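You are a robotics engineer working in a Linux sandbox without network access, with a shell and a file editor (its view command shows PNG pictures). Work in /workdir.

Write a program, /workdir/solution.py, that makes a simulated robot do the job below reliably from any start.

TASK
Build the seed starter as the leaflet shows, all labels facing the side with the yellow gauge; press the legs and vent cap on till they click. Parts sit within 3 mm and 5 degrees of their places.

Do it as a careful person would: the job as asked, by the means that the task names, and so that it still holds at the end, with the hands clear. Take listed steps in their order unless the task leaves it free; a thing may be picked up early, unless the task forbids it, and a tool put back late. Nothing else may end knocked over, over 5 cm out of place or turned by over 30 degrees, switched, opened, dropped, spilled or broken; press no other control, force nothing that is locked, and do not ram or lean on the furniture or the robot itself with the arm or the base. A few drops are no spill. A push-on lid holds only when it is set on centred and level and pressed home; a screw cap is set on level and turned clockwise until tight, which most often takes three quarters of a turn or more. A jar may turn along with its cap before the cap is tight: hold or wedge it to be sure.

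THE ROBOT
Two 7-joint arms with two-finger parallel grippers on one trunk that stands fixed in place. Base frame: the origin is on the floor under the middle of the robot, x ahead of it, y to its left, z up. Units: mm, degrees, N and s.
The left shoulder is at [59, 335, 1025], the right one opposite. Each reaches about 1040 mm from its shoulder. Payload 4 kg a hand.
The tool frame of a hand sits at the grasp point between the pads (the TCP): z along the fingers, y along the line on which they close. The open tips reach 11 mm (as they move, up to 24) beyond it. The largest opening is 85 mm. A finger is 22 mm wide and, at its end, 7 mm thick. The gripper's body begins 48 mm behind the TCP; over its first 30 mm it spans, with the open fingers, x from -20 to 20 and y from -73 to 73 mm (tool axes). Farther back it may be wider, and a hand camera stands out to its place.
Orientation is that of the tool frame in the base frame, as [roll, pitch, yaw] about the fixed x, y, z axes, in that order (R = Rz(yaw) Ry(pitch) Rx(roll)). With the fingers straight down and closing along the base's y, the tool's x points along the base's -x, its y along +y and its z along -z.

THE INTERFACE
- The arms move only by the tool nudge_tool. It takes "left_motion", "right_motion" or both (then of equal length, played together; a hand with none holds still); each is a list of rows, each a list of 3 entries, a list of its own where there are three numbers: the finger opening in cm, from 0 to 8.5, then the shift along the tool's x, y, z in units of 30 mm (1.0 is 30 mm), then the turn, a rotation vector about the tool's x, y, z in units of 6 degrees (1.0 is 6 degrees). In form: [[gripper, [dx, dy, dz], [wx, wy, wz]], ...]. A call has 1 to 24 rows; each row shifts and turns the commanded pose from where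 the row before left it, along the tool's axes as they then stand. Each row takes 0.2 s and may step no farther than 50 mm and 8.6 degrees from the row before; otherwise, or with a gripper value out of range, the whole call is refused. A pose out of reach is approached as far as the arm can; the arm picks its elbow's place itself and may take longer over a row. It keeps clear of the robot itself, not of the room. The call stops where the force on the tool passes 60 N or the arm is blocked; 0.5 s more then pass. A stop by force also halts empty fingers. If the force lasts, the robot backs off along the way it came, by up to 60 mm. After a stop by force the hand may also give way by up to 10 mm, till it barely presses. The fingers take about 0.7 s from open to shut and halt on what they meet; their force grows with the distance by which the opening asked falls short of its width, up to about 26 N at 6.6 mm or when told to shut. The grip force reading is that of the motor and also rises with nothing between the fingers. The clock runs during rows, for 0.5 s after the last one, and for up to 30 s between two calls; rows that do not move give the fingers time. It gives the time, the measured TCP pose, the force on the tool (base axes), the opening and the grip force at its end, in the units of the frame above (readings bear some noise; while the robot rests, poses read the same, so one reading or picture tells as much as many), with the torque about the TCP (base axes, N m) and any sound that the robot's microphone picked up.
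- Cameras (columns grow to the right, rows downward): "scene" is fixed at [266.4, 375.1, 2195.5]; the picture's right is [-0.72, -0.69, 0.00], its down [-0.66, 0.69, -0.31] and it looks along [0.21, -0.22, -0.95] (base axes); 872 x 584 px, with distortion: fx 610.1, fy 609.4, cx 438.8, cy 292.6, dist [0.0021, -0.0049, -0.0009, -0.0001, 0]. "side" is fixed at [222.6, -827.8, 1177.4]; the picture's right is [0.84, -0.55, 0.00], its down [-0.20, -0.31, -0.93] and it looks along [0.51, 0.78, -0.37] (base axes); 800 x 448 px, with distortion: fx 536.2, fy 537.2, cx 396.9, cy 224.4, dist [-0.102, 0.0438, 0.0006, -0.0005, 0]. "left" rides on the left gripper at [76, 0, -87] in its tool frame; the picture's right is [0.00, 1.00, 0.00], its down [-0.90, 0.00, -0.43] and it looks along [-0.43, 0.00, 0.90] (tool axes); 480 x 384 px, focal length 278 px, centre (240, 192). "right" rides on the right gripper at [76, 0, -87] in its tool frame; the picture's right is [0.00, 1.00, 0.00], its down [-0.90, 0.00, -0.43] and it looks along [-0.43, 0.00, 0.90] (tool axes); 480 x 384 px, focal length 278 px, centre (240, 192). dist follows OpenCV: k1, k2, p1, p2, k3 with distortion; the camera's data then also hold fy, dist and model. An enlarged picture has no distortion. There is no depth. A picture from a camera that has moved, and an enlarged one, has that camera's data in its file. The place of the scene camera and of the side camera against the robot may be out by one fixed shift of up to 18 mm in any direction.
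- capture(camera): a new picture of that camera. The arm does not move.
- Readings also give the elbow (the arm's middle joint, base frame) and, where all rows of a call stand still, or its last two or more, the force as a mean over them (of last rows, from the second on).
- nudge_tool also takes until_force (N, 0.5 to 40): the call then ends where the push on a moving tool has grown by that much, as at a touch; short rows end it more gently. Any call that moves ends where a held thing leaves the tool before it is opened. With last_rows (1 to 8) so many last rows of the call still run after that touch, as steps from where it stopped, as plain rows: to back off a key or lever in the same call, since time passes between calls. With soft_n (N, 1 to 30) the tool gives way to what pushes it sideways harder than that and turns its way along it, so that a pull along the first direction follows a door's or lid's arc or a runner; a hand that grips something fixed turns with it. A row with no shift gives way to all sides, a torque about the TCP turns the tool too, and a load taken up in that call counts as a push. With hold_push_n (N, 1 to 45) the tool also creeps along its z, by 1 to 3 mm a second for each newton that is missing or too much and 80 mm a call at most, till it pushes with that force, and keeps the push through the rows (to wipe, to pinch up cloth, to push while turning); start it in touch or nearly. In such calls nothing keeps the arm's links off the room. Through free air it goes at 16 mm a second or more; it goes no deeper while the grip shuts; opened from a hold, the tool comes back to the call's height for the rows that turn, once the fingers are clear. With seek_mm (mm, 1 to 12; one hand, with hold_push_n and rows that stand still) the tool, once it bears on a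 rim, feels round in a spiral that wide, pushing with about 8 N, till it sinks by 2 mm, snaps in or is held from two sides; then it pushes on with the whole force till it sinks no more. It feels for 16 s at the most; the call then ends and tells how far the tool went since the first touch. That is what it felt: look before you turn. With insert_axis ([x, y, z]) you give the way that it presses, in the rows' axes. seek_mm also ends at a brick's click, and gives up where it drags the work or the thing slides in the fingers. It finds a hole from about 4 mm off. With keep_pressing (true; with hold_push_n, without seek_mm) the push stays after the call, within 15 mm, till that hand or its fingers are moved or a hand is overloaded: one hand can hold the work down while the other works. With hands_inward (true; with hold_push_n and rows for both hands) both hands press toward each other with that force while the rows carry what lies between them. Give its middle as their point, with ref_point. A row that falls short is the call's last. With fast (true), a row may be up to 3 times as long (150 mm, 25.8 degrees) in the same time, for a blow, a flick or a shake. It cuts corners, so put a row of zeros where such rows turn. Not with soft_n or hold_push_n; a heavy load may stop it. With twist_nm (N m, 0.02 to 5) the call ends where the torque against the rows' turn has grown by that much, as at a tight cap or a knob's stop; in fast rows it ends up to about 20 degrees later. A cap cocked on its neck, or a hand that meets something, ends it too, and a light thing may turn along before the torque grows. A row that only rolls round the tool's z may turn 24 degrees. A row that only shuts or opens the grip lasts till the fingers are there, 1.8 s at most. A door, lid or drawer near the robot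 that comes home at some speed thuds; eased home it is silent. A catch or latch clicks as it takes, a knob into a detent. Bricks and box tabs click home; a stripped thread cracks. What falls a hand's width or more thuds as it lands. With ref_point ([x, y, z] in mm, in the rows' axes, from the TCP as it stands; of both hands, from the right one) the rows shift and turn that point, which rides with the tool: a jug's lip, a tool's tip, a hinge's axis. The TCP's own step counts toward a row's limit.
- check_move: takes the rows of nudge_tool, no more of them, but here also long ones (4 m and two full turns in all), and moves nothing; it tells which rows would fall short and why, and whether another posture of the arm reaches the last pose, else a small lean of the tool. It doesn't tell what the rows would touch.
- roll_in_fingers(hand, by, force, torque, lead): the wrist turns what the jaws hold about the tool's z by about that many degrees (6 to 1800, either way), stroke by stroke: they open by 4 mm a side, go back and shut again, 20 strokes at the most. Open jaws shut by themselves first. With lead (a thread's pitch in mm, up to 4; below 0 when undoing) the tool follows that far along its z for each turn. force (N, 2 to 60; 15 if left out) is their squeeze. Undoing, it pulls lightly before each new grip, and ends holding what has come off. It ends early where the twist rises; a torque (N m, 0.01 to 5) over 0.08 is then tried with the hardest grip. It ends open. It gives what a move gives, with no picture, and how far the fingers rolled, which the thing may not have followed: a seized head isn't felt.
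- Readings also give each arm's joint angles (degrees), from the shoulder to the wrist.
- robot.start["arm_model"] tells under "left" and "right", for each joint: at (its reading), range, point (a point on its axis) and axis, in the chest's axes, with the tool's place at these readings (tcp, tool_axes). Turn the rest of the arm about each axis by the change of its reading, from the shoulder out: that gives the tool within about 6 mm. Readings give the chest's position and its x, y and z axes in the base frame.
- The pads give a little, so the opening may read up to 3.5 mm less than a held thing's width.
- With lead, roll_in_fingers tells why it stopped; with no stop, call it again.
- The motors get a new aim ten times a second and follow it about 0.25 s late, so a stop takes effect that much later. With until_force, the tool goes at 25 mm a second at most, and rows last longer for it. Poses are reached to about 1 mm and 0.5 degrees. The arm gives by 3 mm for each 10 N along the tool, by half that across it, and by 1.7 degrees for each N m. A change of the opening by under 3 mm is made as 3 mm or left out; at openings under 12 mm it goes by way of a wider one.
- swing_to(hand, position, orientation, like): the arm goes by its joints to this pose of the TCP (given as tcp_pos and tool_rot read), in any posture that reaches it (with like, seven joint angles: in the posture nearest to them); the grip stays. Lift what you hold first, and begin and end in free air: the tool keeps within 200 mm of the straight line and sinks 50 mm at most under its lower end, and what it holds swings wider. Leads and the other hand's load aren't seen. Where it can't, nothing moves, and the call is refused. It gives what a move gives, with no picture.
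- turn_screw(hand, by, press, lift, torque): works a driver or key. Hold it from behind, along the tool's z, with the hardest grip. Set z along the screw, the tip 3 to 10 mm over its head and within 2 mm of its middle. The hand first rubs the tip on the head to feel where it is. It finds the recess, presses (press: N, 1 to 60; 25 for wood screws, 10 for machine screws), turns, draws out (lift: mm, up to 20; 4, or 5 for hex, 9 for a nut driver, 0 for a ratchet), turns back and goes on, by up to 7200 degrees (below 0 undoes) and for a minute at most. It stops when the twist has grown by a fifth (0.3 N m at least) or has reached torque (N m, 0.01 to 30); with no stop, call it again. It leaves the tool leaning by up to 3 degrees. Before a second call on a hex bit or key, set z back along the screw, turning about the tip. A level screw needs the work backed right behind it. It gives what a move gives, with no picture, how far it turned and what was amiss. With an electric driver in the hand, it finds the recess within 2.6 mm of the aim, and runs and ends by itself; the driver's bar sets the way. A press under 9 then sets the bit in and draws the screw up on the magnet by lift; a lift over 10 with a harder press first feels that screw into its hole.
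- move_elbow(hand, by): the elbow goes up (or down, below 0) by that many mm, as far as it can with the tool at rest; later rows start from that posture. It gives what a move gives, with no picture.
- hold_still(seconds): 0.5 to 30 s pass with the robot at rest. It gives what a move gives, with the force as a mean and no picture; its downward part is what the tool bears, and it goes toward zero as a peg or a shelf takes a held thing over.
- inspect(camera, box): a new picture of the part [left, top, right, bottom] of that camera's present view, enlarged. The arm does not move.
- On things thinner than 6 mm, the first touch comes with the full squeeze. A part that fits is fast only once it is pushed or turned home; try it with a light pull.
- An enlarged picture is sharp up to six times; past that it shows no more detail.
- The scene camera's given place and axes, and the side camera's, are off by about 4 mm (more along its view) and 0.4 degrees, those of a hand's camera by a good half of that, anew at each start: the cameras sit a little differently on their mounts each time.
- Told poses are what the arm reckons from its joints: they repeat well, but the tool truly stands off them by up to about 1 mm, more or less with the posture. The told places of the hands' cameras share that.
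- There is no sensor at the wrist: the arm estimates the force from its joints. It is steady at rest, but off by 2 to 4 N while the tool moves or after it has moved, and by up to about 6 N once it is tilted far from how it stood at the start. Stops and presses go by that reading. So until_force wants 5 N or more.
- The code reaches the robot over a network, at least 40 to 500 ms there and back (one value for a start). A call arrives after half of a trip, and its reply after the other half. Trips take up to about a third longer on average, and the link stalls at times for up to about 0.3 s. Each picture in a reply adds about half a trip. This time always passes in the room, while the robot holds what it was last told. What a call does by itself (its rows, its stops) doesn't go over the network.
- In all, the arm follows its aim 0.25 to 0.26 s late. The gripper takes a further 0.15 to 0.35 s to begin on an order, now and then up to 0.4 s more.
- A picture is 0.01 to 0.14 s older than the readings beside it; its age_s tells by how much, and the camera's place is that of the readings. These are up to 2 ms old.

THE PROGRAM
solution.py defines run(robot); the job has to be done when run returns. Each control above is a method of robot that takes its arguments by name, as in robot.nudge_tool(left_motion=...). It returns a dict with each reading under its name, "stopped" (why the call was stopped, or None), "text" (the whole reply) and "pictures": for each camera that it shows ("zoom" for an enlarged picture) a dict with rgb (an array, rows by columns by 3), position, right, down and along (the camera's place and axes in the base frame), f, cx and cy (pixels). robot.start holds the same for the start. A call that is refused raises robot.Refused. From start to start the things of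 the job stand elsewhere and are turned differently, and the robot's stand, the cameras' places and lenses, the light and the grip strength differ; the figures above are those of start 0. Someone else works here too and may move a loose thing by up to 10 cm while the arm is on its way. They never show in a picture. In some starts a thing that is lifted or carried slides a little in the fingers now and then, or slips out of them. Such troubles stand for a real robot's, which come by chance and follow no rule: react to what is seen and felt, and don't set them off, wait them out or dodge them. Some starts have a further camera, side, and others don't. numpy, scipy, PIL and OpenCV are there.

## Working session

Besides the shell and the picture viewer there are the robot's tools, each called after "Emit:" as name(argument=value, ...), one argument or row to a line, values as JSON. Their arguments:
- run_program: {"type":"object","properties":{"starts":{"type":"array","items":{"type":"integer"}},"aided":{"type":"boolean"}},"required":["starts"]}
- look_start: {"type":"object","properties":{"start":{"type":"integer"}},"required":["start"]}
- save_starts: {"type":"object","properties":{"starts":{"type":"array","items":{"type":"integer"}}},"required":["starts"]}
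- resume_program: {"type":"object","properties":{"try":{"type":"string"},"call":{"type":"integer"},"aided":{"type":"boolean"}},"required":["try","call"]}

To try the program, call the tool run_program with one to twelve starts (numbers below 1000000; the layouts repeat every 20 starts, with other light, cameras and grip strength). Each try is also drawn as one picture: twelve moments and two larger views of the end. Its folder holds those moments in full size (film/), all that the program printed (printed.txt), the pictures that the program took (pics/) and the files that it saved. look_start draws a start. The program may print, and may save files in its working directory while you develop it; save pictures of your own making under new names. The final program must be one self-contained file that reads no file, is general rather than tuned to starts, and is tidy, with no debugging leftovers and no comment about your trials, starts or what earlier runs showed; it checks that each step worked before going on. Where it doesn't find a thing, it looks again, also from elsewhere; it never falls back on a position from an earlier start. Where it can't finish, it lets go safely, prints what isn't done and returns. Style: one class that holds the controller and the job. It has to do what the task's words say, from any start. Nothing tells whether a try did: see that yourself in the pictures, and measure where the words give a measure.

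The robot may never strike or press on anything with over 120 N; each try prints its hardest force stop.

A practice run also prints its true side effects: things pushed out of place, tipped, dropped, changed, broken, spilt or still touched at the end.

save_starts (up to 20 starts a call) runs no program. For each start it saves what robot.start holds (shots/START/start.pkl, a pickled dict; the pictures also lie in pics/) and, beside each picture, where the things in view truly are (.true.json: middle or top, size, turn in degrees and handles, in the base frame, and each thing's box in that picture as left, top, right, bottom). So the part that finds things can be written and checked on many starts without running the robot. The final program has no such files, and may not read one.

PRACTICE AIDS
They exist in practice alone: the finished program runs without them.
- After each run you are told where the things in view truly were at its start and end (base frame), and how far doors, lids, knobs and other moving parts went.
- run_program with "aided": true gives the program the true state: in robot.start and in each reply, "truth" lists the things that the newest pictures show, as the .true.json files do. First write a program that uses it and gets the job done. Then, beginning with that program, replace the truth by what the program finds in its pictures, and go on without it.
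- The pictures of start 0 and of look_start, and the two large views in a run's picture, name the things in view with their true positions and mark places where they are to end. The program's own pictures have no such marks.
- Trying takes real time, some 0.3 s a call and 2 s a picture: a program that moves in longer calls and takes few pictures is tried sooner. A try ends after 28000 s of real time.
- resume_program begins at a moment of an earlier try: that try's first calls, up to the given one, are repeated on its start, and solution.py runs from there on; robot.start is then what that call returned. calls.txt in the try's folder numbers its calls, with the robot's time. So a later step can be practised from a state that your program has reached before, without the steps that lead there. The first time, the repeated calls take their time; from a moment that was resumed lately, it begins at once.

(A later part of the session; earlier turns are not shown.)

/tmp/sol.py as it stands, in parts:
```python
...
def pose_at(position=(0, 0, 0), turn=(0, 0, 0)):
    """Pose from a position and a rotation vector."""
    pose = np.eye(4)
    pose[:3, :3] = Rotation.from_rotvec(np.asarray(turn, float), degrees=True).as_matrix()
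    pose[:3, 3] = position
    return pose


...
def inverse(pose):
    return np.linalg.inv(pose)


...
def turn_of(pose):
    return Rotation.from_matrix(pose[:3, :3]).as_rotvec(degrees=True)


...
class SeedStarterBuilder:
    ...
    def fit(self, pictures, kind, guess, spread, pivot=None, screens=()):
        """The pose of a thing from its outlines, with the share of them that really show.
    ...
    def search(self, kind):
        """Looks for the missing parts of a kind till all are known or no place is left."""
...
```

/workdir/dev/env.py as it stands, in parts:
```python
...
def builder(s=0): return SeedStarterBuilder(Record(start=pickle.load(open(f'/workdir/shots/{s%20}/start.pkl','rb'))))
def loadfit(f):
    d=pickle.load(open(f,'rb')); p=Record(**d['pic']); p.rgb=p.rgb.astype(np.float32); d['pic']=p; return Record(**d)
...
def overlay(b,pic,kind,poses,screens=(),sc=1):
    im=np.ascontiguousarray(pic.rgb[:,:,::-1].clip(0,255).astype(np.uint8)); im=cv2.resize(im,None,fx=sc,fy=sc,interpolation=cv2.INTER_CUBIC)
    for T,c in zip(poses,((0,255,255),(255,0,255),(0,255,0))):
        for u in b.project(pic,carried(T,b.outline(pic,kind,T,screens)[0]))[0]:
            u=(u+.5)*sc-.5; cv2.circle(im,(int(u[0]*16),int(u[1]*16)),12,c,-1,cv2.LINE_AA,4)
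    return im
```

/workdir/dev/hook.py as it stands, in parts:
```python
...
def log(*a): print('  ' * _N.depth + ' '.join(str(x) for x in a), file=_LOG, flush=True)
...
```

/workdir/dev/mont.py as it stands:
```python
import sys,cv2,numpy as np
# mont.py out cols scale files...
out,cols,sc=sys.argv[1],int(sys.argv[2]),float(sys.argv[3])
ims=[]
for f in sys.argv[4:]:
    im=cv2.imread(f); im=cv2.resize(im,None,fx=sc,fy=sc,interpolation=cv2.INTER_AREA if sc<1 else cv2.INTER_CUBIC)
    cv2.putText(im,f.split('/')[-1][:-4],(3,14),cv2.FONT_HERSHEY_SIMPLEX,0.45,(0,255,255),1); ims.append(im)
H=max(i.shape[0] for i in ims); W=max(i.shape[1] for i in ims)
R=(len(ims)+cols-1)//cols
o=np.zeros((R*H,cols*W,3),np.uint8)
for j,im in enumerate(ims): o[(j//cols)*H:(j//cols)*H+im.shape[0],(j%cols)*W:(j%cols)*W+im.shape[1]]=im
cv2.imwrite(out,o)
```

```bash
cd /workdir && awk '/@345/{f=1} f{print; n++} n>150{exit}' runs/020_start19/log.txt | cut -c1-200
```

```text
    > tick_off pot[681.8 7.5 744.7 | yaw 0.1 tilt 0.3] pot[679.6 9.3 743.9 | yaw -0.0 tilt 0.0] @345 t=764
> install red label[751.6 129.3 771.9 | yaw -0.0 tilt 0.0] @345 t=764
  > pick red label[676.0 -163.9 745.9 | yaw -2.5 tilt 0.0] plan(left cost 3.8 lean 30 w 18 play 5 drop 0) [754.3 128.3 771.9 | yaw -0.5 tilt 0.0] @345 t=764
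    f101 rack 0.76 [672.4 -219.5 740.0 | yaw -2.5 tilt 0.2] d [1.9 0.8 0.2] [ 0.2  0.  -0.1]
    f102 red label 1.00 [674.5 -163.2 746.0 | yaw -2.4 tilt 2.0] d [-1.8 -0.7  0. ] [-0.  -2.   0.1]
    > feel_down left [668.4 -162.3 828.8 | yaw -2.5 tilt 150.0] 4 [0. 0. 1.] @350 t=775
    < feel_down -0.51
      miss before [-1.21  0.48] after [ 1.19 -0.22] rot [ 0.16 -0.21  0.13] F [ 0.1 -1.   1.2] w 23.2
      held w 18.0 F [ 0.1 -0.9  1.4]
  < pick plan(left cost 3.8 lean 30 w 18 play 5 drop 0)
  > lower_load left red label[751.6 129.3 771.9 | yaw -0.0 tilt 0.0] [0.0 0.0 0.0 | yaw -0.0 tilt 0.0] 0 @353 t=781
    > check_load left @354 t=785
      f103 red label 0.57 [717.2 164.2 819.1 | yaw -1.6 tilt 3.0] d [ 1.3 -0.  -0.1] [ 0.1  2.9 -0.9]
      f104 red label 0.69 [708.6 164.7 819.7 | yaw -1.4 tilt 4.7] d [-5.4  0.1  0.4] [ 0.3  4.6 -0.7]
      f105 red label 0.69 [708.7 164.7 820.4 | yaw -1.6 tilt 4.7] d [-5.3  0.1  1. ] [ 0.3  4.6 -0.8]
    f106 pot 0.97 [754.1 128.2 744.9 | yaw -0.4 tilt 0.2] d [-0.1 -0.1  0.9] [-0.2  0.   0.1]
    GLIDE left to [752.7 128.4 894.2 | yaw 0.4 tilt 145.4] at [753.6 127.6 898.9 | yaw 0.7 tilt 145.3] F [-3.   0.1 17. ] j [14.1, 45.1, -12.7, 78.9, 43.6, 30.0, -54.3] time_s: 790.1
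    FAIL bringing the red label down
  > recover @359 t=790
    > unload left @360 t=791
      > set_down left [674.9 -162.6 745.9 | yaw -2.5 tilt 0.0] @363 t=794
        > lower_load left red label[674.9 -162.6 745.9 | yaw -2.5 tilt 0.0] [0.0 0.0 0.0 | yaw 0.0 tilt 0.0] @363 t=794
          > check_load left @365 t=799
            f107 red label 0.69 [675.2 -162.1 841.4 | yaw -2.4 tilt 0.8] d [-0.2  0.2  0.1] [ 0.6 -0.8  0.1]
            f108 red label 0.69 [675.2 -162.3 841.4 | yaw -2.3 tilt 0.7] d [-0.2  0.2  0.1] [ 0.5 -0.8  0.2]
            f109 red label 0.69 [675.2 -162.3 841.9 | yaw -2.3 tilt 0.7] d [-0.1  0.2  0.6] [ 0.5 -0.8  0.3]
          > feel_down left [673.9 -162.6 823.2 | yaw -1.5 tilt 146.2] 2.50 @367 t=802
          < feel_down 9.56
            miss before [ 0.23 -0.84] after [ 0.33 -0.34] rot [ 0.22  0.28 -0.38] F [ 0.6 -1.4  2.1] w 18.0
    < unload True
  < recover True
  > pick red label[674.9 -162.6 745.9 | yaw -2.5 tilt 0.0] plan(left cost 3.8 lean 30 w 18 play 5 drop 0) [754.2 128.4 771.9 | yaw -0.4 tilt 0.0] @370 t=809
    f110 rack 0.71 [669.8 -220.2 740.2 | yaw -1.4 tilt 0.2] d [-2.6 -0.7  0.3] [0.2 0.  1.1]
    f111 red label 0.77 [672.7 -162.9 746.0 | yaw -1.5 tilt 2.5] d [ 3.2  0.5 -0. ] [-0.2  2.5 -0.1]
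    > feel_down left [664.7 -163.1 828.8 | yaw -1.4 tilt 150.0] 4 [0. 0. 1.] @376 t=817
    < feel_down -0.71
      miss before [-0.19 -0.51] after [-0.19 -0.01] rot [ 0.09 -0.   -0.03] F [ 1.1 -0.9  0.8] w 22.8
      not held: w 0.0
    FAIL gripping the red label
      held w 22.8 F [ 1.1 -0.8  0.9]
  > recover @379 t=823
  < recover False
  > look_round [ 671.18 -163.25  759.92] 200 1 @380 t=825
  < look_round (rec)
  > examine red label [ 703.53 -165.15  739.92] @383 t=830
    > look_round [ 703.53 -165.15  739.92] 80.30 3 @383 t=830
    < look_round (rec,rec,rec)
    > identify (rec,rec,rec) red label [ 703.53 -165.15  739.92] @393 t=857
    < identify red label[762.0 -166.6 739.9 | yaw 176.0 tilt 70.1]
    IDENT red label @393 ('[762.0 -166.6 739.9 | yaw 176.0 tilt 70.1]', 0.84)
  > pick red label[762.0 -166.6 739.9 | yaw 176.0 tilt 70.1] plan(left cost 14.6 lean 45 w 18 play 16 drop 0 ASIDE) [754.2 128.4 771.9 | yaw -0.4 tilt 0.0] @393 t=857
    > feel_down left [721.7 -160.6 784.5 | yaw 1.1 tilt 154.3] 2 [0.   0.11 0.99] @400 t=883
    < feel_down 0.39
      miss before [0.88 2.47] after [-0.12 -1.33] rot [-0.05  0.01  0.04] F [ 1.1 -0.1  1.7] w 34.0
    > feel_down left [721.7 -161.5 775.5 | yaw 1.1 tilt 154.3] 0.60 [0.   0.11 0.99] @401 t=887
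    < feel_down 0.92
      miss before [-0.09 -0.36] after [0.71 1.34] rot [-0.05  0.01  0.04] F [ 0.8 -1.7  1.7] w 34.0
      held w 18.0 F [ 0.7 -1.7  1.7]
  < pick plan(left cost 14.6 lean 45 w 18 play 16 drop 0 ASIDE)
  > set_down left [595.6 509.3 741.0 | yaw -90.0 tilt 90.0] @404 t=894
    > lower_load left red label[595.6 509.3 741.0 | yaw -90.0 tilt 90.0] [0.0 0.0 0.0 | yaw 0.0 tilt 0.0] @404 t=894
      > check_load left @407 t=905
        f112 red label 0.99 [595.1 509.2 771.4 | yaw -89.6 tilt 90.0] d [ 0.  -0.1  0.1] [ 0.  -0.1  0.5]
      > feel_down left [595.5 459.4 756.8 | yaw 89.5 tilt 135.1] 1.20 @409 t=907
      < feel_down 7.93
        miss before [-0.28 -0.45] after [-0.48  0.05] rot [-0.01 -0.05 -0.03] F [ 0.3 -0.3  2.7] w 18.0
  > pick red label[595.6 509.3 741.0 | yaw -90.0 tilt 90.0] plan(left cost 1.9 lean 0 w 18 play 16 drop 0.0) [754.2 128.4 771.9 | yaw -0.4 tilt 0.0] @412 t=914
    f113 red label 1.00 [596.1 509.0 741.1 | yaw -91.0 tilt 89.9] d [-0.2 -0.3  0.2] [-0.1 -0.  -1. ]
    > feel_down left [595.6 479.1 769.0 | yaw 89.0 tilt 179.9] 2 [-0.  0.  1.] @418 t=924
    < feel_down -0.55
      miss before [0.42 0.4 ] after [-0.08  0.1 ] rot [0.14 0.03 0.11] F [0.4 0.5 1.7] w 34.4
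    > feel_down left [595.6 479.1 760.0 | yaw 89.0 tilt 179.9] 0.60 [-0.  0.  1.] @419 t=926
    < feel_down 3.05
      miss before [-0.09  0.1 ] after [-0.19 -0.8 ] rot [-0.36 -0.07  0.11] F [0.5 0.6 2.4] w 34.4
      not held: w 0.0
    FAIL gripping the red label
      held w 34.0 F [ 0.2  0.5 -0.4]
  > recover @422 t=934
  < recover False
  > look_round [595.42 469.04 759.92] 200 1 @424 t=937
  < look_round (rec)
  > examine red label [590.08 488.36 740.05] @427 t=946
    > look_round [590.08 488.36 740.05] 80.30 3 @427 t=946
    < look_round (rec,rec,rec)
    > identify (rec,rec,rec) red label [590.08 488.36 740.05] @434 t=960
    < identify red label[591.3 508.8 740.1 | yaw -91.5 tilt 89.3]
    IDENT red label @434 ('[591.3 508.8 740.1 | yaw -91.5 tilt 89.3]', np.float64(0.58))
  > pick red label[669.3 -239.2 745.9 | yaw -1.4 tilt 0.0] plan(left cost 5.1 lean 45 w 2.2 play 16 drop 0) [754.2 128.4 771.9 | yaw -0.4 tilt 0.0] @434 t=960
    f114 rack 0.67 [669.6 -219.6 740.1 | yaw -1.4 tilt 0.0] d [-0.2  0.6  0.2] [-0. -0.  0.]
    f115 red label 0.98 [669.1 -239.1 745.9 | yaw -1.3 tilt 2.3] d [ 1.6 -0.5 -0. ] [-0.1  2.3  0. ]
    > feel_down left [669.4 -228.9 827.2 | yaw -91.4 tilt 135.0] 4 [ 0. -0.  1.] @441 t=979
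    < feel_down -1.78
      miss before [0.94 1.09] after [-0.46 -0.11] rot [-0.1  -0.14 -0.27] F [-0.6 -0.9  0.5] w 18.0
      held w 2.0 F [-0.8 -1.8 -0.2]
  < pick plan(left cost 5.0 lean 45 w 2.2 play 16 drop 0)
  > lower_load left red label[751.6 129.3 771.9 | yaw -0.0 tilt 0.0] [0.0 0.0 0.0 | yaw -0.0 tilt 0.0] 0 @444 t=985
    > check_load left @446 t=992
      f116 red label 0.00 [720.3 199.2 813.1 | yaw -0.6 tilt 0.1] d [ 0. -0.  0.] [0. 0. 0.]
      f117 red label 0.00 [720.3 199.2 813.1 | yaw -0.6 tilt 0.1] d [ 0. -0.  0.] [0. 0. 0.]
      f118 red label 0.00 [720.3 199.2 813.1 | yaw -0.6 tilt 0.1] d [ 0. -0.  0.] [0. 0. 0.]
    f119 pot 0.96 [752.3 127.3 744.7 | yaw 0.0 tilt 0.2] d [-1.9 -0.9  0.8] [-0.2 -0.1  0.5]
    > feel_down left [752.2 136.7 847.5 | yaw -90.0 tilt 135.0] 2.50 @449 t=995
    < feel_down 6.40
      miss before [0.42 0.37] after [ 0.02 -0.03] rot [-0.1  -0.    0.27] F [-0.7 -1.2  1.9] w 2.0
  > check_seat left red label[752.2 127.5 773.2 | yaw 0.3 tilt 0.1] red label[751.6 129.3 771.9 | yaw -0.0 tilt 0.0] @452 t=1003
    f120 red label 1.00 [752.1 126.9 771.8 | yaw 0.2 tilt 0.4] d [-0.  -1.  -0.1] [0.4 0.  0.2]
    > tick_off red label[752.1 126.9 771.8 | yaw 0.2 tilt 0.4] red label[751.6 129.3 771.9 | yaw -0.0 tilt 0.0] @454 t=1005
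> install yellow label[751.6 69.3 771.9 | yaw -0.0 tilt 0.0] @454 t=1005
  > pick yellow label[671.9 -124.6 745.9 | yaw -1.4 tilt 0.0] plan(left cost 1.9 lean 38 w 2.2 play 16 drop 0) [753.7 68.1 771.9 | yaw 0.5 tilt 0.0] @454 t=1005
    f121 rack 0.74 [669.5 -218.9 739.7 | yaw -1.3 tilt 0.2] d [-0.1  0.8 -0.3] [-0.2  0.   0.1]
    f122 yellow label 1.00 [671.0 -124.6 746.0 | yaw -1.3 tilt 3.7] d [ 2.  -0.9  0. ] [ 0.1  3.7 -0.1]
    > feel_down left [671.8 -115.6 828.2 | yaw -91.3 tilt 142.0] 4 [ 0. -0.  1.] @460 t=1014
    < feel_down 0.03
      miss before [1.03 0.08] after [-0.67 -0.42] rot [0.1  0.16 0.33] F [-0.4 -1.7  0.4] w 18.0
      held w 2.0 F [ 0.1 -1.7  0.5]
  < pick plan(left cost 1.9 lean 38 w 2.2 play 16 drop 0)
  > lower_load left yellow label[751.6 69.3 771.9 | yaw -0.0 tilt 0.0] [0.0 0.0 0.0 | yaw 0.0 tilt 0.0] 0 @463 t=1020
    > check_load left @464 t=1023
      f123 yellow label 0.00 [719.1 137.8 819.4 | yaw 0.2 tilt 0.1] d [ 0. -0.  0.] [-0.  0.  0.]
      f124 yellow label 0.00 [719.1 137.8 819.4 | yaw 0.2 tilt 0.1] d [ 0. -0.  0.] [-0.  0.  0.]
      f125 yellow label 0.00 [719.1 137.8 819.4 | yaw 0.2 tilt 0.1] d [ 0. -0.  0.] [-0.  0.  0.]
    f126 pot 0.97 [753.2 68.3 744.6 | yaw -0.3 tilt 0.2] d [-0.5  0.3  0.7] [-0.2 -0.1 -0.8]
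    > feel_down left [753.2 76.2 849.4 | yaw -90.3 tilt 142.0] 2.50 @468 t=1027
    < feel_down 4.80
      miss before [-0.97 -0.23] after [0.33 0.47] rot [-0.2   0.08 -0.18] F [-0.1 -0.7  0.7] w 2.0
  > check_seat left yellow label[753.5 68.7 771.7 | yaw -0.4 tilt 0.2] yellow label[751.6 69.3 771.9 | yaw -0.0 tilt 0.0] @471 t=1035
    f127 yellow label 1.00 [753.2 68.2 772.7 | yaw -0.3 tilt 1.0] d [ 0.8 -0.4  0.7] [0.2 1.  0. ]
    > tick_off yellow label[753.2 68.2 772.7 | yaw -0.3 tilt 1.0] yellow label[751.6 69.3 771.9 | yaw -0.0 tilt 0.0] @473 t=1037
> install blue label[751.6 9.3 771.9 | yaw -0.0 tilt 0.0] @473 t=1037
  > pick blue label[669.9 -199.8 745.9 | yaw -1.3 tilt 0.0] plan(right cost 2.0 lean 20 w 18 play 16 drop 0) [753.9 8.7 771.9 | yaw 0.0 tilt 0.0] @473 t=1037
    f128 rack 0.83 [669.7 -221.3 739.7 | yaw -1.0 tilt 0.1] d [ 0.3 -2.5 -0.2] [-0.1  0.1  0.3]
    f129 blue label 1.00 [670.1 -201.5 746.0 | yaw -1.1 tilt 0.6] d [-0.4  0.7  0.1] [ 0.2 -0.6 -0.1]
    > feel_down right [665.9 -202.2 828.9 | yaw -1.0 tilt 160.0] 4 [0. 0. 1.] @481 t=1056
    < feel_down 0.70
      miss before [-0.69  0.94] after [ 0.31 -0.66] rot [ 0.09 -0.    0.13] F [-0.1  0.  -1.8] w 34.4
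      held w 18.0 F [-0.1  0.1 -1.7]
  < pick plan(right cost 2.0 lean 20 w 18 play 16 drop 0)
  > lower_load right blue label[751.6 9.3 771.9 | yaw -0.0 tilt 0.0] [0.0 0.0 0.0 | yaw -0.0 tilt 0.0] 0 @484 t=1062
    > check_load right @486 t=1066
      f130 blue label 1.00 [718.2 9.3 821.3 | yaw 0.0 tilt 0.3] d [-0.7  0.2  0.4] [ 0.5  0.2 -0.1]
    f131 pot 0.96 [751.3 6.2 744.9 | yaw -0.2 tilt 0.1] d [-2.6 -2.6  0.9] [ 0.  -0.1 -0.2]
    > feel_down right [747.9 6.1 850.1 | yaw 0.1 tilt 159.8] 2.50 @489 t=1069
    < feel_down 5.28
      miss before [0.01 0.69] after [ 0.51 -0.51] rot [-0.16 -0.12  0.26] F [-0.6 -1.2  2.6] w 18.0
  > check_seat right blue label[751.7 5.2 772.1 | yaw -0.0 tilt 0.3] blue label[751.6 9.3 771.9 | yaw -0.0 tilt 0.0] @493 t=1078
    f132 blue label 1.00 [751.7 5.1 772.8 | yaw -0.1 tilt 0.2] d [ 0.3 -1.   0.9] [-0.2 -0.1  0.1]
    > tick_off blue label[751.7 5.1 772.8 | yaw -0.1 tilt 0.2] blue label[751.6 9.3 771.9 | yaw -0.0 tilt 0.0] @495 t=1080
> install red label[679.6 129.3 771.9 | yaw -0.0 tilt 0.0] @495 t=1080
  FAIL finding a red label that can be taken
  > recover @495 t=1080
  < recover False
```

```bash
cd /workdir && python dev/mont.py /tmp/m.jpg 3 1.0 runs/020_start19/f101.jpg runs/020_start19/f103.jpg runs/020_start19/f105.jpg runs/020_start19/f106.jpg runs/020_start19/f107.jpg runs/020_start19/f111.jpg runs/020_start19/f113.jpg runs/020_start19/f130.jpg runs/020_start19/f112.jpg; sed -n 345,362p runs/020_start19/calls.txt | cut -c1-250
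```

```text
345 764.2 s inspect
346 769.9 s nudge_tool
347 770.2 s inspect
348 771.6 s nudge_tool
349 773.4 s nudge_tool
350 774.7 s nudge_tool
351 777.4 s nudge_tool
352 778.8 s nudge_tool
353 780.8 s nudge_tool
354 785.1 s nudge_tool
355 785.4 s inspect
356 786.0 s inspect
357 788.0 s nudge_tool
358 789.1 s nudge_tool
359 790.1 s nudge_tool
360 791.1 s nudge_tool
361 792.2 s nudge_tool
362 793.2 s nudge_tool
```

View /tmp/m.jpg

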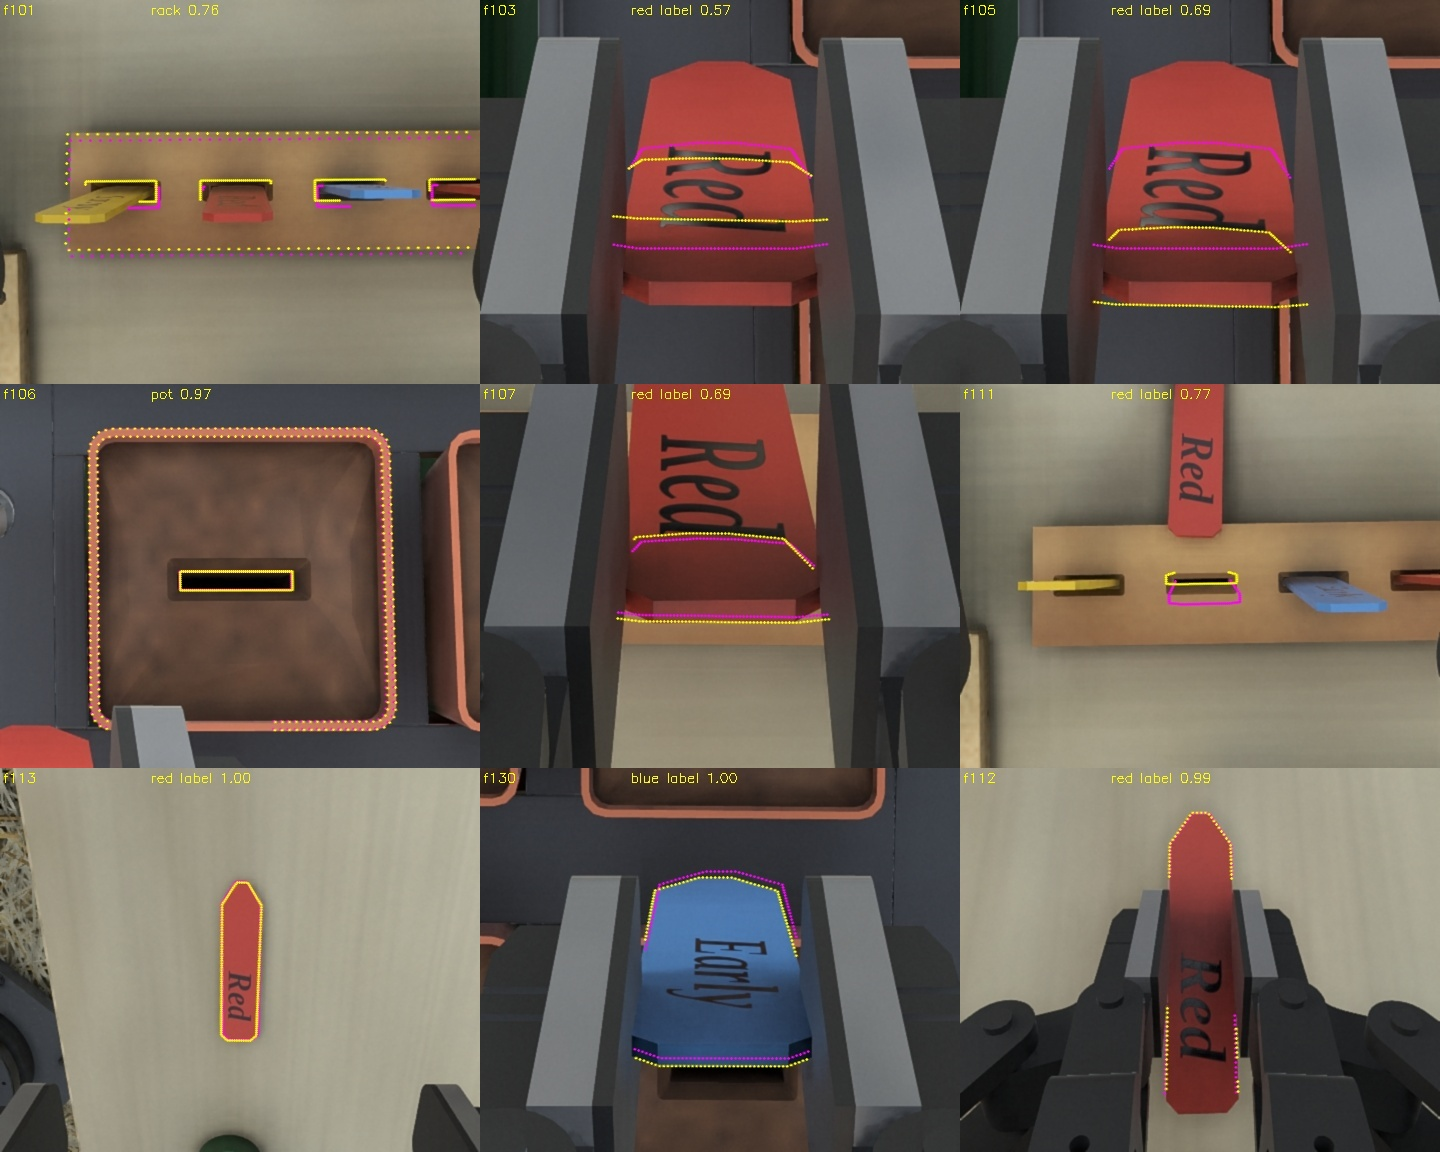

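```bash
cd /workdir && sed -n 1,175p src/40_vision.py; cat dev/t_refit.py dev/env.py
```

```text
    # ------------------------------------------------------------------------------- pictures

    def unpack(self, shot, camera):
        """A picture with its camera's pose as corrected by the calibration."""
        told = np.eye(4)
        told[:3] = np.c_[shot["right"], shot["down"], shot["along"], shot["position"]]
        picture = Record(rgb=cv2.GaussianBlur(np.asarray(shot["rgb"], np.float32), (0, 0), 0.6),
                         focal=np.array([shot["f"], shot.get("fy", shot["f"])]),
                         centre=np.array([shot["cx"], shot["cy"]]) - 0.5,
                         camera=camera, told=told, screens=[])
        if camera in HANDS:
            # The readings and the pictures tell a hand's place with a steady offset between them.
            offset = (told @ inverse(CAMERA_MOUNT) - self.tool(camera))[:3, 3]
            self.offset[camera] = 0.7 * self.offset.get(camera, offset) + 0.3 * offset
            told[:3, 3] -= self.offset[camera]
            picture.pose = told @ self.camera_error[camera]
            picture.screens = hand_screens(told @ inverse(CAMERA_MOUNT), self.opening(camera))
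        else:
            picture.pose = self.camera_error[camera] @ told
        return picture

    def capture(self, camera):
        return self.unpack(self.robot.capture(camera=camera)["pictures"][camera], camera)

    def enlarge(self, camera, low, high):
        reply = self.robot.inspect(camera=camera, box=[int(round(v)) for v in (*low, *high)])
        return self.unpack(reply["pictures"]["zoom"], camera)

    def close_up(self, hand, points, margin=6.0):
        """The hand camera's picture, enlarged to the part that shows the points."""
        view = self.view_from(hand, self.tool(hand), self.opening(hand))
        pixels, depth = self.project(view, points)
        size = np.array(view.rgb.shape[1::-1])
        pad = margin * view.focal[0] / np.median(depth)
        low, high = np.clip([pixels.min(0) - pad, pixels.max(0) + pad], 0, size)
        half = size / 2 * np.clip(((high - low) / size).max(), 1 / 6, 1)
        if half[0] > 0.45 * size[0]:
            return self.capture(hand)
        middle = np.clip((low + high) / 2, half, size - half)
        return self.enlarge(hand, middle - half, middle + half)

    def view_from(self, hand, tool, opening):
        """The geometry of the picture that a hand would take at a pose."""
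        view = Record(**vars(self.lens[hand]))
        view.pose = tool @ CAMERA_MOUNT @ self.camera_error[hand]
        view.screens = hand_screens(tool, opening)
        return view

    @staticmethod
    def project(picture, points):
        seen = (points - picture.pose[:3, 3]) @ picture.pose[:3, :3]
        depth = np.maximum(seen[..., 2], 1.0)
        return seen[..., :2] / depth[..., None] * picture.focal + picture.centre, depth

    @staticmethod
    def sample(picture, pixels):
        pixels = pixels.astype(np.float32)
        return cv2.remap(picture.rgb, pixels[..., 0], pixels[..., 1], cv2.INTER_LINEAR,
                         borderMode=cv2.BORDER_REPLICATE)

    def in_sight(self, picture, points, screens=()):
        """Which points lie in the picture and behind none of the screens' boxes."""
        pixels, _ = self.project(picture, points)
        seen = ((pixels > 3) & (pixels < np.array(picture.rgb.shape[1::-1]) - 4)).all(-1)
        for pose, boxes in list(screens) + picture.screens:
            local = inverse(pose)
            eye = carried(local, picture.pose[:3, 3])
            seen &= crossing(boxes + np.repeat((-0.8, 0.8), 3), eye,
                             carried(local, points) - eye) > 1
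        return seen

    # -------------------------------------------------------------- fitting models to edges

    def outline(self, picture, kind, pose, screens=()):
        """Visible points of a thing's outlines (own frame), their normals and their pieces."""
        edges = SHAPES[kind].edges
        pixels = [self.project(picture, carried(pose, piece.points))[0] for piece in edges]
        corners = [cv2.convexHull(each.astype(np.float32), returnPoints=False)[:, 0]
                   for each in pixels]
        eye = carried(inverse(pose), picture.pose[:3, 3])
        sides = []
        for each, index in zip(pixels, corners):
            run = each[np.roll(index, -1)] - each[index]
            length = np.linalg.norm(run, axis=1) + 1e-9
            sides.append((each[index], np.c_[run[:, 1], -run[:, 0]] / length[:, None], length))
        points, normals, pieces = [np.zeros((0, 3))], [np.zeros((0, 2))], [np.zeros(0, int)]
        for number, (piece, index) in enumerate(zip(edges, corners)):
            aloft = eye - piece.points[-1]
            if piece.facing and aloft[2] < 0.5 * np.linalg.norm(aloft):
                continue
            _, normal, length = sides[number]
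            way = np.r_[0, np.cumsum(length)]
            stops = np.arange(1.0, way[-1], np.clip(way[-1] / 160, 2, 12))
            side = np.searchsorted(way, stops) - 1
            share = ((stops - way[side]) / length[side])[:, None]
            point = ((1 - share) * piece.points[index][side]
                     + share * piece.points[np.roll(index, -1)][side])
            pixel = self.project(picture, carried(pose, point))[0]
            keep = np.ones(len(point), bool)
            for other in (*piece.within, *piece.beyond):
                start, outward, _ = sides[other]
                inside = (((pixel[:, None] - start) * outward).sum(-1) < 0).all(1)
                keep &= inside == (other in piece.within)
            points.append(point[keep])
            normals.append(normal[side][keep])
            pieces.append(np.full(keep.sum(), number))
        points, normals, pieces = np.vstack(points), np.vstack(normals), np.concatenate(pieces)
        seen = self.in_sight(picture, carried(pose, points), screens)
        return points[seen], normals[seen], pieces[seen]

    def profiles(self, picture, kind, pose, pivot, screens, reach):
        """Colours and edge strengths across the outline, and how it moves with the pose."""
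        points, normals, pieces = self.outline(picture, kind, pose, screens)
        if len(points) < 4:
            return None
        world = carried(pose, points)
        pixels, depth = self.project(picture, world)
        scale = picture.focal[0] / np.median(depth)
        half = int(np.ceil(reach * scale)) + 7
        across = np.arange(-half, half + 1.0)
        line = pixels[:, None] + normals[:, None] * across[:, None]
        along = np.c_[-normals[:, 1], normals[:, 0]][:, None]
        colours = np.mean([self.sample(picture, line + along * k) for k in (-2, -1, 0, 1, 2)], 0)
        logs = np.log(colours + 8)
        drop = np.zeros_like(logs)
        drop[:, 2:-2] = (logs[:, :-4] + logs[:, 1:-3] - logs[:, 3:-1] - logs[:, 4:]) / 2
        strength = np.zeros(drop.shape[:2])
        for number in np.unique(pieces):
            tints = SHAPES[kind].edges[number].tints
            strength[pieces == number] = (drop[pieces == number] @ tints).max(-1)
        local = carried(inverse(pivot), world)
        slopes = np.stack([
            ((self.project(picture, carried(pivot @ pose_at(step[:3], step[3:]), local))[0]
              - pixels) * normals).sum(1) for step in np.eye(6) * 0.01], 1) / 0.01
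        return Record(colours=colours, strength=np.maximum(strength, 0), slopes=slopes,
                      half=half, scale=scale, pieces=pieces)

    @staticmethod
    def edge_places(cut, window):
        """Offsets of the edges next to the outline, where inner and outer colour mix evenly."""
        across = np.arange(-cut.half, cut.half + 1)
        rows = np.arange(len(cut.strength))
        nearness = np.exp(-0.5 * (across / window) ** 2) * (abs(across) <= cut.half - 4)
        peak = (np.sqrt(cut.strength) * nearness).argmax(1)
        peak = np.clip(peak, 4, 2 * cut.half - 4)
        patch = cut.colours[rows[:, None], peak[:, None] + np.arange(-3, 4)]
        change = patch[:, 0] - patch[:, -1]
        steps = np.maximum((-np.diff(patch, axis=1) * change[:, None]).sum(-1), 0) ** 2 + 1e-6
        offsets = across[peak] + steps @ np.arange(-2.5, 3) / steps.sum(1)
        return offsets, np.clip(cut.strength[rows, peak], 0, 1)

    def fit(self, pictures, kind, guess, spread, pivot=None, screens=()):
        """The pose of a thing from its outlines, with the share of them that really show.

        `spread` tells how far the guess may be out: three shifts and three turns about the
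        axes of `pivot`, which are by default the base's, through the thing's middle.
        """
        spread = np.array(spread, float)
        if pivot is None:
            pivot = upright(carried(guess, (0, 0, SHAPES[kind].height / 2)))
        hold = inverse(pivot) @ guess
        size = np.linalg.norm(carried(hold, SHAPES[kind].points), axis=1).max()
        reach = 2 * np.hypot(spread[:3].max(), size * np.radians(spread[3:].max()))
        draws = np.random.default_rng(0).normal(size=(1500, 6))
        change, score = np.zeros(6), 0.0
        for stage, share in enumerate((1, 0.5, 0.2, 0.1, 0.05, 0, 0, 0)):
            here = pivot @ pose_at(change[:3], change[3:])
            cuts = [self.profiles(picture, kind, here @ hold, here, screens,
                                  max(reach * share, 1.5)) for picture in pictures]
            cuts = [cut for cut in cuts if cut]
            if not cuts:
                return guess, 0.0
            if stage < 3:
                trials = np.vstack([np.zeros(6), draws * spread * share])
                merit = sum(self.support(cut, trials, reach * share / 12) for cut in cuts)
import sys,re; sys.path.insert(0,'dev')
from env import *
b=builder(0); kind=sys.argv[1]
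for d in sorted(glob.glob('runs/%s_*'%sys.argv[2])):
    L=open(d+'/log.txt').read().split('\n'); tab=[l for l in L if 'CAL table' in l][0].split()[2]; o=[]
    for i,l in enumerate(L):
        m=re.match(r' *(f\d+) %s '%kind,l)
        if m and re.search(sys.argv[3],L[i-1]):
            f=loadfit(f'{d}/{m[1]}.pkl'); p,s=b.fit([f.pic],kind,f.guess,f.spread,f.pivot,f.screens)
            o.append('%s %.1f>%.1f t%.1f s%.2f'%(m[1],f.pose[2,3]-float(tab),p[2,3]-float(tab),tilt_of(p),s))
    print(d[-2:],' | '.join(o[:5]))
import sys,time,json,pickle,glob,os; sys.path.insert(0,'/workdir/dev'); import build
G=build.load(); globals().update({k:v for k,v in G.items() if k!='__name__'})
np.set_printoptions(suppress=True,precision=2,linewidth=200)
def builder(s=0): return SeedStarterBuilder(Record(start=pickle.load(open(f'/workdir/shots/{s%20}/start.pkl','rb'))))
def loadfit(f):
    d=pickle.load(open(f,'rb')); p=Record(**d['pic']); p.rgb=p.rgb.astype(np.float32); d['pic']=p; return Record(**d)
def P(T): return '[%.1f %.1f %.1f | yaw %.1f tilt %.1f]' % (*T[:3, 3], azimuth(T[:3, 2]) if 45 < tilt_of(T) < 135 else azimuth(T[:3, 0]), tilt_of(T))
def back(pic,uv,z):
    r=pic.pose[:3,:3]@np.r_[(np.array(uv,float)-pic.centre)/pic.focal,1]; o=pic.pose[:3,3]; return o+r*(z-o[2])/r[2]
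def overlay(b,pic,kind,poses,screens=(),sc=1):
    im=np.ascontiguousarray(pic.rgb[:,:,::-1].clip(0,255).astype(np.uint8)); im=cv2.resize(im,None,fx=sc,fy=sc,interpolation=cv2.INTER_CUBIC)
    for T,c in zip(poses,((0,255,255),(255,0,255),(0,255,0))):
        for u in b.project(pic,carried(T,b.outline(pic,kind,T,screens)[0]))[0]:
            u=(u+.5)*sc-.5; cv2.circle(im,(int(u[0]*16),int(u[1]*16)),12,c,-1,cv2.LINE_AA,4)
    return im
```

```bash
cd /workdir && grep -h -A1 " rack 0" runs/0{16,17,18,19,20}_*/log.txt | grep label | awk '{print $4}' | sort -n | uniq -c | awk '{printf "%s:%s ", $2,$1}'; echo; echo picks; grep -h "< pick plan" runs/020_*/log.txt | grep -E "w (18|2.2) " | awk '{print $7,$9}' | sort | uniq -c; echo inhand;  grep -h -A1 "> check_load" runs/0{16,17,18,19,20}_*/log.txt | grep label | awk '{print $4}' | sort -n | uniq -c | awk '{printf "%s:%s ", $2,$1}'
```

```text
0.76:1 0.77:1 0.79:1 0.81:1 0.83:1 0.85:2 0.87:1 0.88:1 0.90:1 0.91:2 0.92:5 0.93:4 0.94:10 0.95:8 0.96:26 0.97:13 0.98:15 0.99:9 1.00:38 
picks
     26 0 2.2
     10 10 2.2
      2 20 18
     12 20 2.2
      4 30 18
      3 30 2.2
      9 38 2.2
      1 45 18
      4 45 2.2
inhand
0.00:22 0.16:1 0.28:3 0.36:2 0.40:3 0.48:2 0.56:1 0.57:1 0.60:3 0.64:2 0.69:1 0.97:1 0.98:6 0.99:1 1.00:59 
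```

```bash
cd /workdir && sed -n 175,215p src/40_vision.py; cat > /tmp/t1.py <<'E'
import sys,re; sys.path.insert(0,'dev')
from env import *
b=builder(0)
# all in-hand label fits with mid scores
rows=[]
for d in sorted(glob.glob('runs/0[12]*_start*')):
    if not os.path.exists(d+'/log.txt'): continue
    L=open(d+'/log.txt').read().split('\n'); w=None
    for i,l in enumerate(L):
        m=re.search(r'held w ([\d.]+)',l)
        if m: w=m[1]
        m=re.match(r' *(f\d+) (\w+ label) ([\d.]+)',l)
        if m and '> check_load' in L[i-1] and 0.3<float(m[3])<0.95 and d[5:8]>='016': print(d,w,l.strip()[:110],'|',L[i+1].strip()[:24],'|',L[i+2].strip()[:24])
E
python /tmp/t1.py
```

```text
                merit = sum(self.support(cut, trials, reach * share / 12) for cut in cuts)
                merit = merit / len(cuts) - 0.008 * (((change + trials) / spread) ** 2).sum(1)
                change = change + trials[merit.argmax()]
                continue
            found = [self.edge_places(cut, max(reach * share, 0.5) * cut.scale + 1.5)
                     for cut in cuts]
            offsets, weights = (np.concatenate(each) for each in zip(*found))
            slopes = np.vstack([cut.slopes for cut in cuts])
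            noise = np.concatenate([np.full(len(cut.slopes), 0.4 + 0.08 * cut.scale)
                                    for cut in cuts])
            step = np.zeros(6)
            for slack in (4, 2, 1, 1):
                miss = (offsets - slopes @ step) / noise
                trust = 0.25 * weights ** 2 / (1 + (miss / slack) ** 2) / noise ** 2
                step = np.linalg.solve(slopes.T * trust @ slopes + np.diag(spread ** -2.0),
                                       slopes.T * trust @ offsets - change / spread ** 2)
            change = change + step
            score = ((weights > 0.3) & (abs(miss) < 2.5)).sum() / max(len(miss), 25)
        return pivot @ pose_at(change[:3], change[3:]) @ hold, float(score)

    @staticmethod
    def support(cut, trials, blur):
        """Mean edge strength under the outline for each trial change of the pose."""
        width = 2 * int(blur * cut.scale) + 1
        strength = cv2.dilate(np.tanh(cut.strength).astype(np.float32), np.ones((1, width)))
        strength = cv2.blur(strength, (width, 1))
        index = np.clip(np.rint(cut.slopes @ trials.T).astype(int) + cut.half, 0, 2 * cut.half)
        return np.take_along_axis(strength, index, 1).mean(0)

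    # --------------------------------------------------------------------- finding loose things

    def top_view(self, pictures, area, height):
        """The pictures laid out on a level plane, at 2 mm a cell; NaN where none shows it."""
        grid = np.stack(np.meshgrid(np.arange(area[0], area[2], 2.0),
                                    np.arange(area[1], area[3], 2.0), [height]), -1)[:, :, 0]
        colours = np.full(grid.shape, np.nan, np.float32)
        for picture in pictures:
            pixels, depth = self.project(picture, grid)
            seen = ((pixels > 1) & (pixels < np.array(picture.rgb.shape[1::-1]) - 2)).all(-1)
            blur = picture.focal[0] / np.median(depth) * 0.8
            smooth = Record(rgb=cv2.GaussianBlur(picture.rgb, (0, 0), blur))
runs/016_start20 2.1 f156 red label 0.60 [680.3 42.0 819.7 | yaw 0.3 tilt 0.4] d [-0.3 -0.1  0. ] [-0.1  0.4 -0.1] | f157 red label 0.64 [680 | f158 red label 0.60 [680
runs/016_start23 2.1 f150 yellow label 0.36 [669.2 105.7 820.5 | yaw -0.1 tilt 0.3] d [-0.  -0.1  0. ] [-0.2  0.1 -0.1] | f151 yellow label 0.36 [ | f152 yellow label 0.36 [
runs/016_start26 2.1 f127 red label 0.40 [582.6 167.6 820.7 | yaw 0.5 tilt 1.3] d [-0.8  0.1  0.1] [0.2 1.2 0.1] | f128 red label 0.36 [582 | f129 red label 0.36 [582
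runs/020_start12 2.0 f102 red label 0.40 [716.0 217.7 819.3 | yaw -0.1 tilt 0.4] d [-0.5  0.   0.1] [0.1 0.6 0. ] | f103 red label 0.44 [716 | f104 red label 0.40 [716
runs/020_start12 2.0 f137 blue label 0.64 [680.6 24.8 819.9 | yaw -0.2 tilt 0.4] d [-0.1 -0.  -0. ] [-0.   0.1 -0. ] | f138 blue label 0.76 [68 | f139 blue label 0.60 [68
runs/020_start13 2.0 f140 yellow label 0.48 [681.3 35.4 820.9 | yaw -0.4 tilt 0.5] d [-0.4  0.1  0. ] [0.1 0.4 0.1] | f141 yellow label 0.48 [ | f142 yellow label 0.44 [
runs/020_start13 2.0 f147 blue label 0.56 [680.8 -25.3 820.1 | yaw 0.0 tilt 0.3] d [-0.1 -0.   0. ] [-0.1  0.2 -0. ] | f148 blue label 0.56 [68 | f149 blue label 0.56 [68
runs/020_start16 2.0 f133 yellow label 0.40 [680.9 34.2 820.6 | yaw -0.5 tilt 0.3] d [-0.1  0.1  0. ] [0.2 0.1 0.1] | f134 yellow label 0.40 [ | f135 yellow label 0.40 [
runs/020_start16 2.0 f140 blue label 0.60 [680.9 -26.0 819.1 | yaw -0.5 tilt 0.3] d [ 0.1 -0.  -0. ] [-0.1 -0.1 -0. ] | f141 blue label 0.60 [68 | f142 blue label 0.52 [68
runs/020_start19 18.0 f103 red label 0.57 [717.2 164.2 819.1 | yaw -1.6 tilt 3.0] d [ 1.3 -0.  -0.1] [ 0.1  2.9 -0.9] | f104 red label 0.69 [708 | f105 red label 0.69 [708
runs/020_start19 18.0 f107 red label 0.69 [675.2 -162.1 841.4 | yaw -2.4 tilt 0.8] d [-0.2  0.2  0.1] [ 0.6 -0.8  0.1] | f108 red label 0.69 [675 | f109 red label 0.69 [675
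runs/020_start3 2.0 f111 yellow label 0.48 [666.2 104.6 820.8 | yaw 0.4 tilt 0.0] d [-0.4 -0.   0.1] [-0.1  0.  -0. ] | f112 yellow label 0.48 [ | f113 yellow label 0.48 [
runs/020_start35 2.0 f142 yellow label 0.36 [681.1 33.2 820.3 | yaw -0.3 tilt 0.4] d [-0.5  0.1  0.1] [0.2 0.6 0.1] | f143 yellow label 0.36 [ | f144 yellow label 0.36 [
runs/020_start35 2.0 f149 blue label 0.60 [680.1 -25.5 821.6 | yaw -0.3 tilt 0.0] d [-0.2 -0.   0. ] [0.  0.3 0. ] | f150 blue label 0.54 [68 | f151 blue label 0.48 [68
runs/020_start7 1.9 f122 blue label 0.64 [615.3 46.8 819.9 | yaw -0.7 tilt 0.8] d [-0.5 -0.1  0.1] [-0.2  0.6 -0.1] | f123 blue label 0.52 [61 | f124 blue label 0.56 [61
```

```bash
cd /workdir && cat > /tmp/t2.py <<'E'
import sys,re; sys.path.insert(0,'dev')
from env import *
b=builder(0)
for n in ('f103','f107'):
    f=loadfit(f'runs/020_start19/{n}.pkl'); res=[]; t=time.time()
    for dz,tl in product((0,-7,-14),(-24,-16,-8,0,8,16,24)):
        pv=f.pivot@pose_at((0,0,dz),(0,tl,0)); g=pv@inverse(f.pivot)@f.guess
        p,s=b.fit([f.pic],f.kind,g,(2,.3,3,.5,4,1),pv,f.screens)
        d=inverse(f.pivot)@p@inverse(f.guess)@f.pivot
        res.append((round(s,2),dz,tl,d[:3,3].round(1),turn_of(d).round(1),p))
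    res.sort(key=lambda r:-r[0]); print(n,time.time()-t)
    for r in res[:7]: print(r[:5])
    cv2.imwrite(f'/tmp/{n}.jpg',overlay(b,f.pic,f.kind,[res[0][5]],f.screens))
E
python /tmp/t2.py;  python dev/mont.py /tmp/m.jpg 2 1.0 /tmp/f103.jpg /tmp/f107.jpg
```

```text
f103 0.6415681838989258
(1.0, 0, -16, array([ -3.2,  -0.3, -13. ]), array([ -0.1, -12.1,  -0.2]))
(1.0, 0, -8, array([ -3.2,  -0.3, -13. ]), array([ -0.1, -12.1,  -0.2]))
(1.0, -7, -16, array([ -3.3,  -0.3, -13.5]), array([ -0.1, -12.2,  -0.2]))
(1.0, -7, -8, array([ -3.3,  -0.3, -13.4]), array([ -0.1, -12.2,  -0.2]))
(1.0, -14, -24, array([ -3.3,  -0.3, -13.9]), array([ -0.1, -12.2,  -0.2]))
(1.0, -14, -16, array([ -3.3,  -0.3, -13.8]), array([ -0.1, -12.2,  -0.2]))
(1.0, -14, -8, array([ -3.3,  -0.3, -13.8]), array([ -0.1, -12.2,  -0.2]))
f107 0.6137020587921143
(1.0, -7, -24, array([ 2.8,  0.1, -9.1]), array([  1. , -20.4,   0.2]))
(1.0, -7, -16, array([ 2.8,  0.1, -8.4]), array([  0.9, -19.8,   0.2]))
(1.0, -14, -24, array([  2.7,   0. , -11.6]), array([  1.2, -21.9,   0.3]))
(1.0, -14, -16, array([  2.7,   0. , -11. ]), array([  1.2, -21.4,   0.3]))
(1.0, -14, -8, array([  2.7,   0.1, -10.2]), array([  1.1, -20.8,   0.3]))
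(0.97, 0, -24, array([ 3.2,  0.3, -4.5]), array([  0.6, -18.2,   0.2]))
(0.96, 0, -16, array([ 3.2,  0.3, -4.1]), array([  0.6, -17.8,   0.2]))
```

View /tmp/m.jpg

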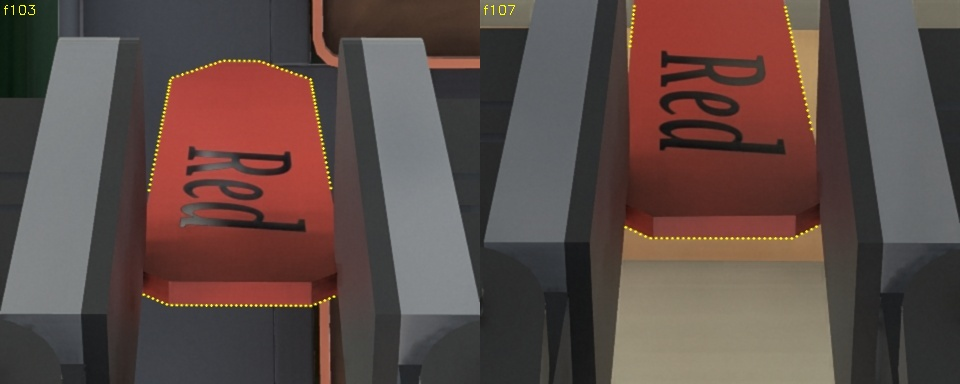

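```bash
cd /workdir && cat > /tmp/t3.py <<'E'
import sys,re,glob,os
for d in sorted(glob.glob('runs/0[012]*_start*')):
    if not os.path.exists(d+'/log.txt'): continue
    L=open(d+'/log.txt').read().split('\n'); cur=None; n=0; ev=[]
    for i,l in enumerate(L):
        m=re.search(r'> pick (\w+)',l)
        if m: cur=m[1]; n+=1
        if 'left the tool' in l: ev.append(f'OUT:{cur}#{n}')
        m=re.match(r' *(f\d+) (\w+)( label)? ([\d.]+) .* d \[(.*)\] \[(.*)\]',l)
        if m and any('> check_load' in L[i-k] for k in (1,2,3)) and float(m[4])>0.7:
            dd=[float(x) for x in m[5].split()]; rr=[float(x) for x in m[6].split()]
            if (abs(dd[2])>4 or abs(rr[1])>7) and not (ev and ev[-1].startswith(f'slide:{cur}#{n}')): ev.append(f'slide:{cur}#{n}({dd[2]},{rr[1]})')
    if ev: print(d[5:],n,' '.join(ev))
E
python /tmp/t3.py
```

```text
012_start6 12 slide:leg#2(-5.5,0.1) slide:leg#4(-6.0,-0.5) OUT:pot#11
014_start6 12 OUT:yellow#5
015_start0 45 OUT:yellow#28 OUT:red#37 slide:cap#45(-6.2,9.1)
015_start3 29 OUT:leg#2 OUT:leg#5 OUT:leg#7 OUT:pot#15 OUT:red#19
016_start20 25 slide:dome#23(-4.8,-1.4)
016_start23 22 slide:pot#8(6.2,-6.9)
016_start26 19 slide:leg#3(5.7,-13.7)
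016_start28 14 slide:leg#1(5.5,-12.7) OUT:pot#13
016_start31 24 slide:leg#7(10.3,-19.6) slide:dome#23(-4.1,-0.2)
016_start34 32 slide:cap#31(1.4,14.6)
016_start35 11 slide:leg#10(-4.2,-14.7)
020_start16 22 slide:pot#11(0.6,-7.1)
020_start19 24 slide:pot#9(5.3,-4.0) slide:pot#10(5.0,0.3) slide:pot#12(5.4,-1.0)
020_start28 23 OUT:leg#6 slide:pot#15(6.0,-0.1)
020_start3 23 OUT:leg#1 slide:deck#8(-4.6,0.2)
020_start6 20 slide:leg#3(10.2,-19.2) slide:pot#6(8.1,0.1) OUT:pot#10
020_start7 23 OUT:pot#10 slide:pot#12(4.9,0.0)
020_start9 22 OUT:leg#1 OUT:pot#9 OUT:red#14
```

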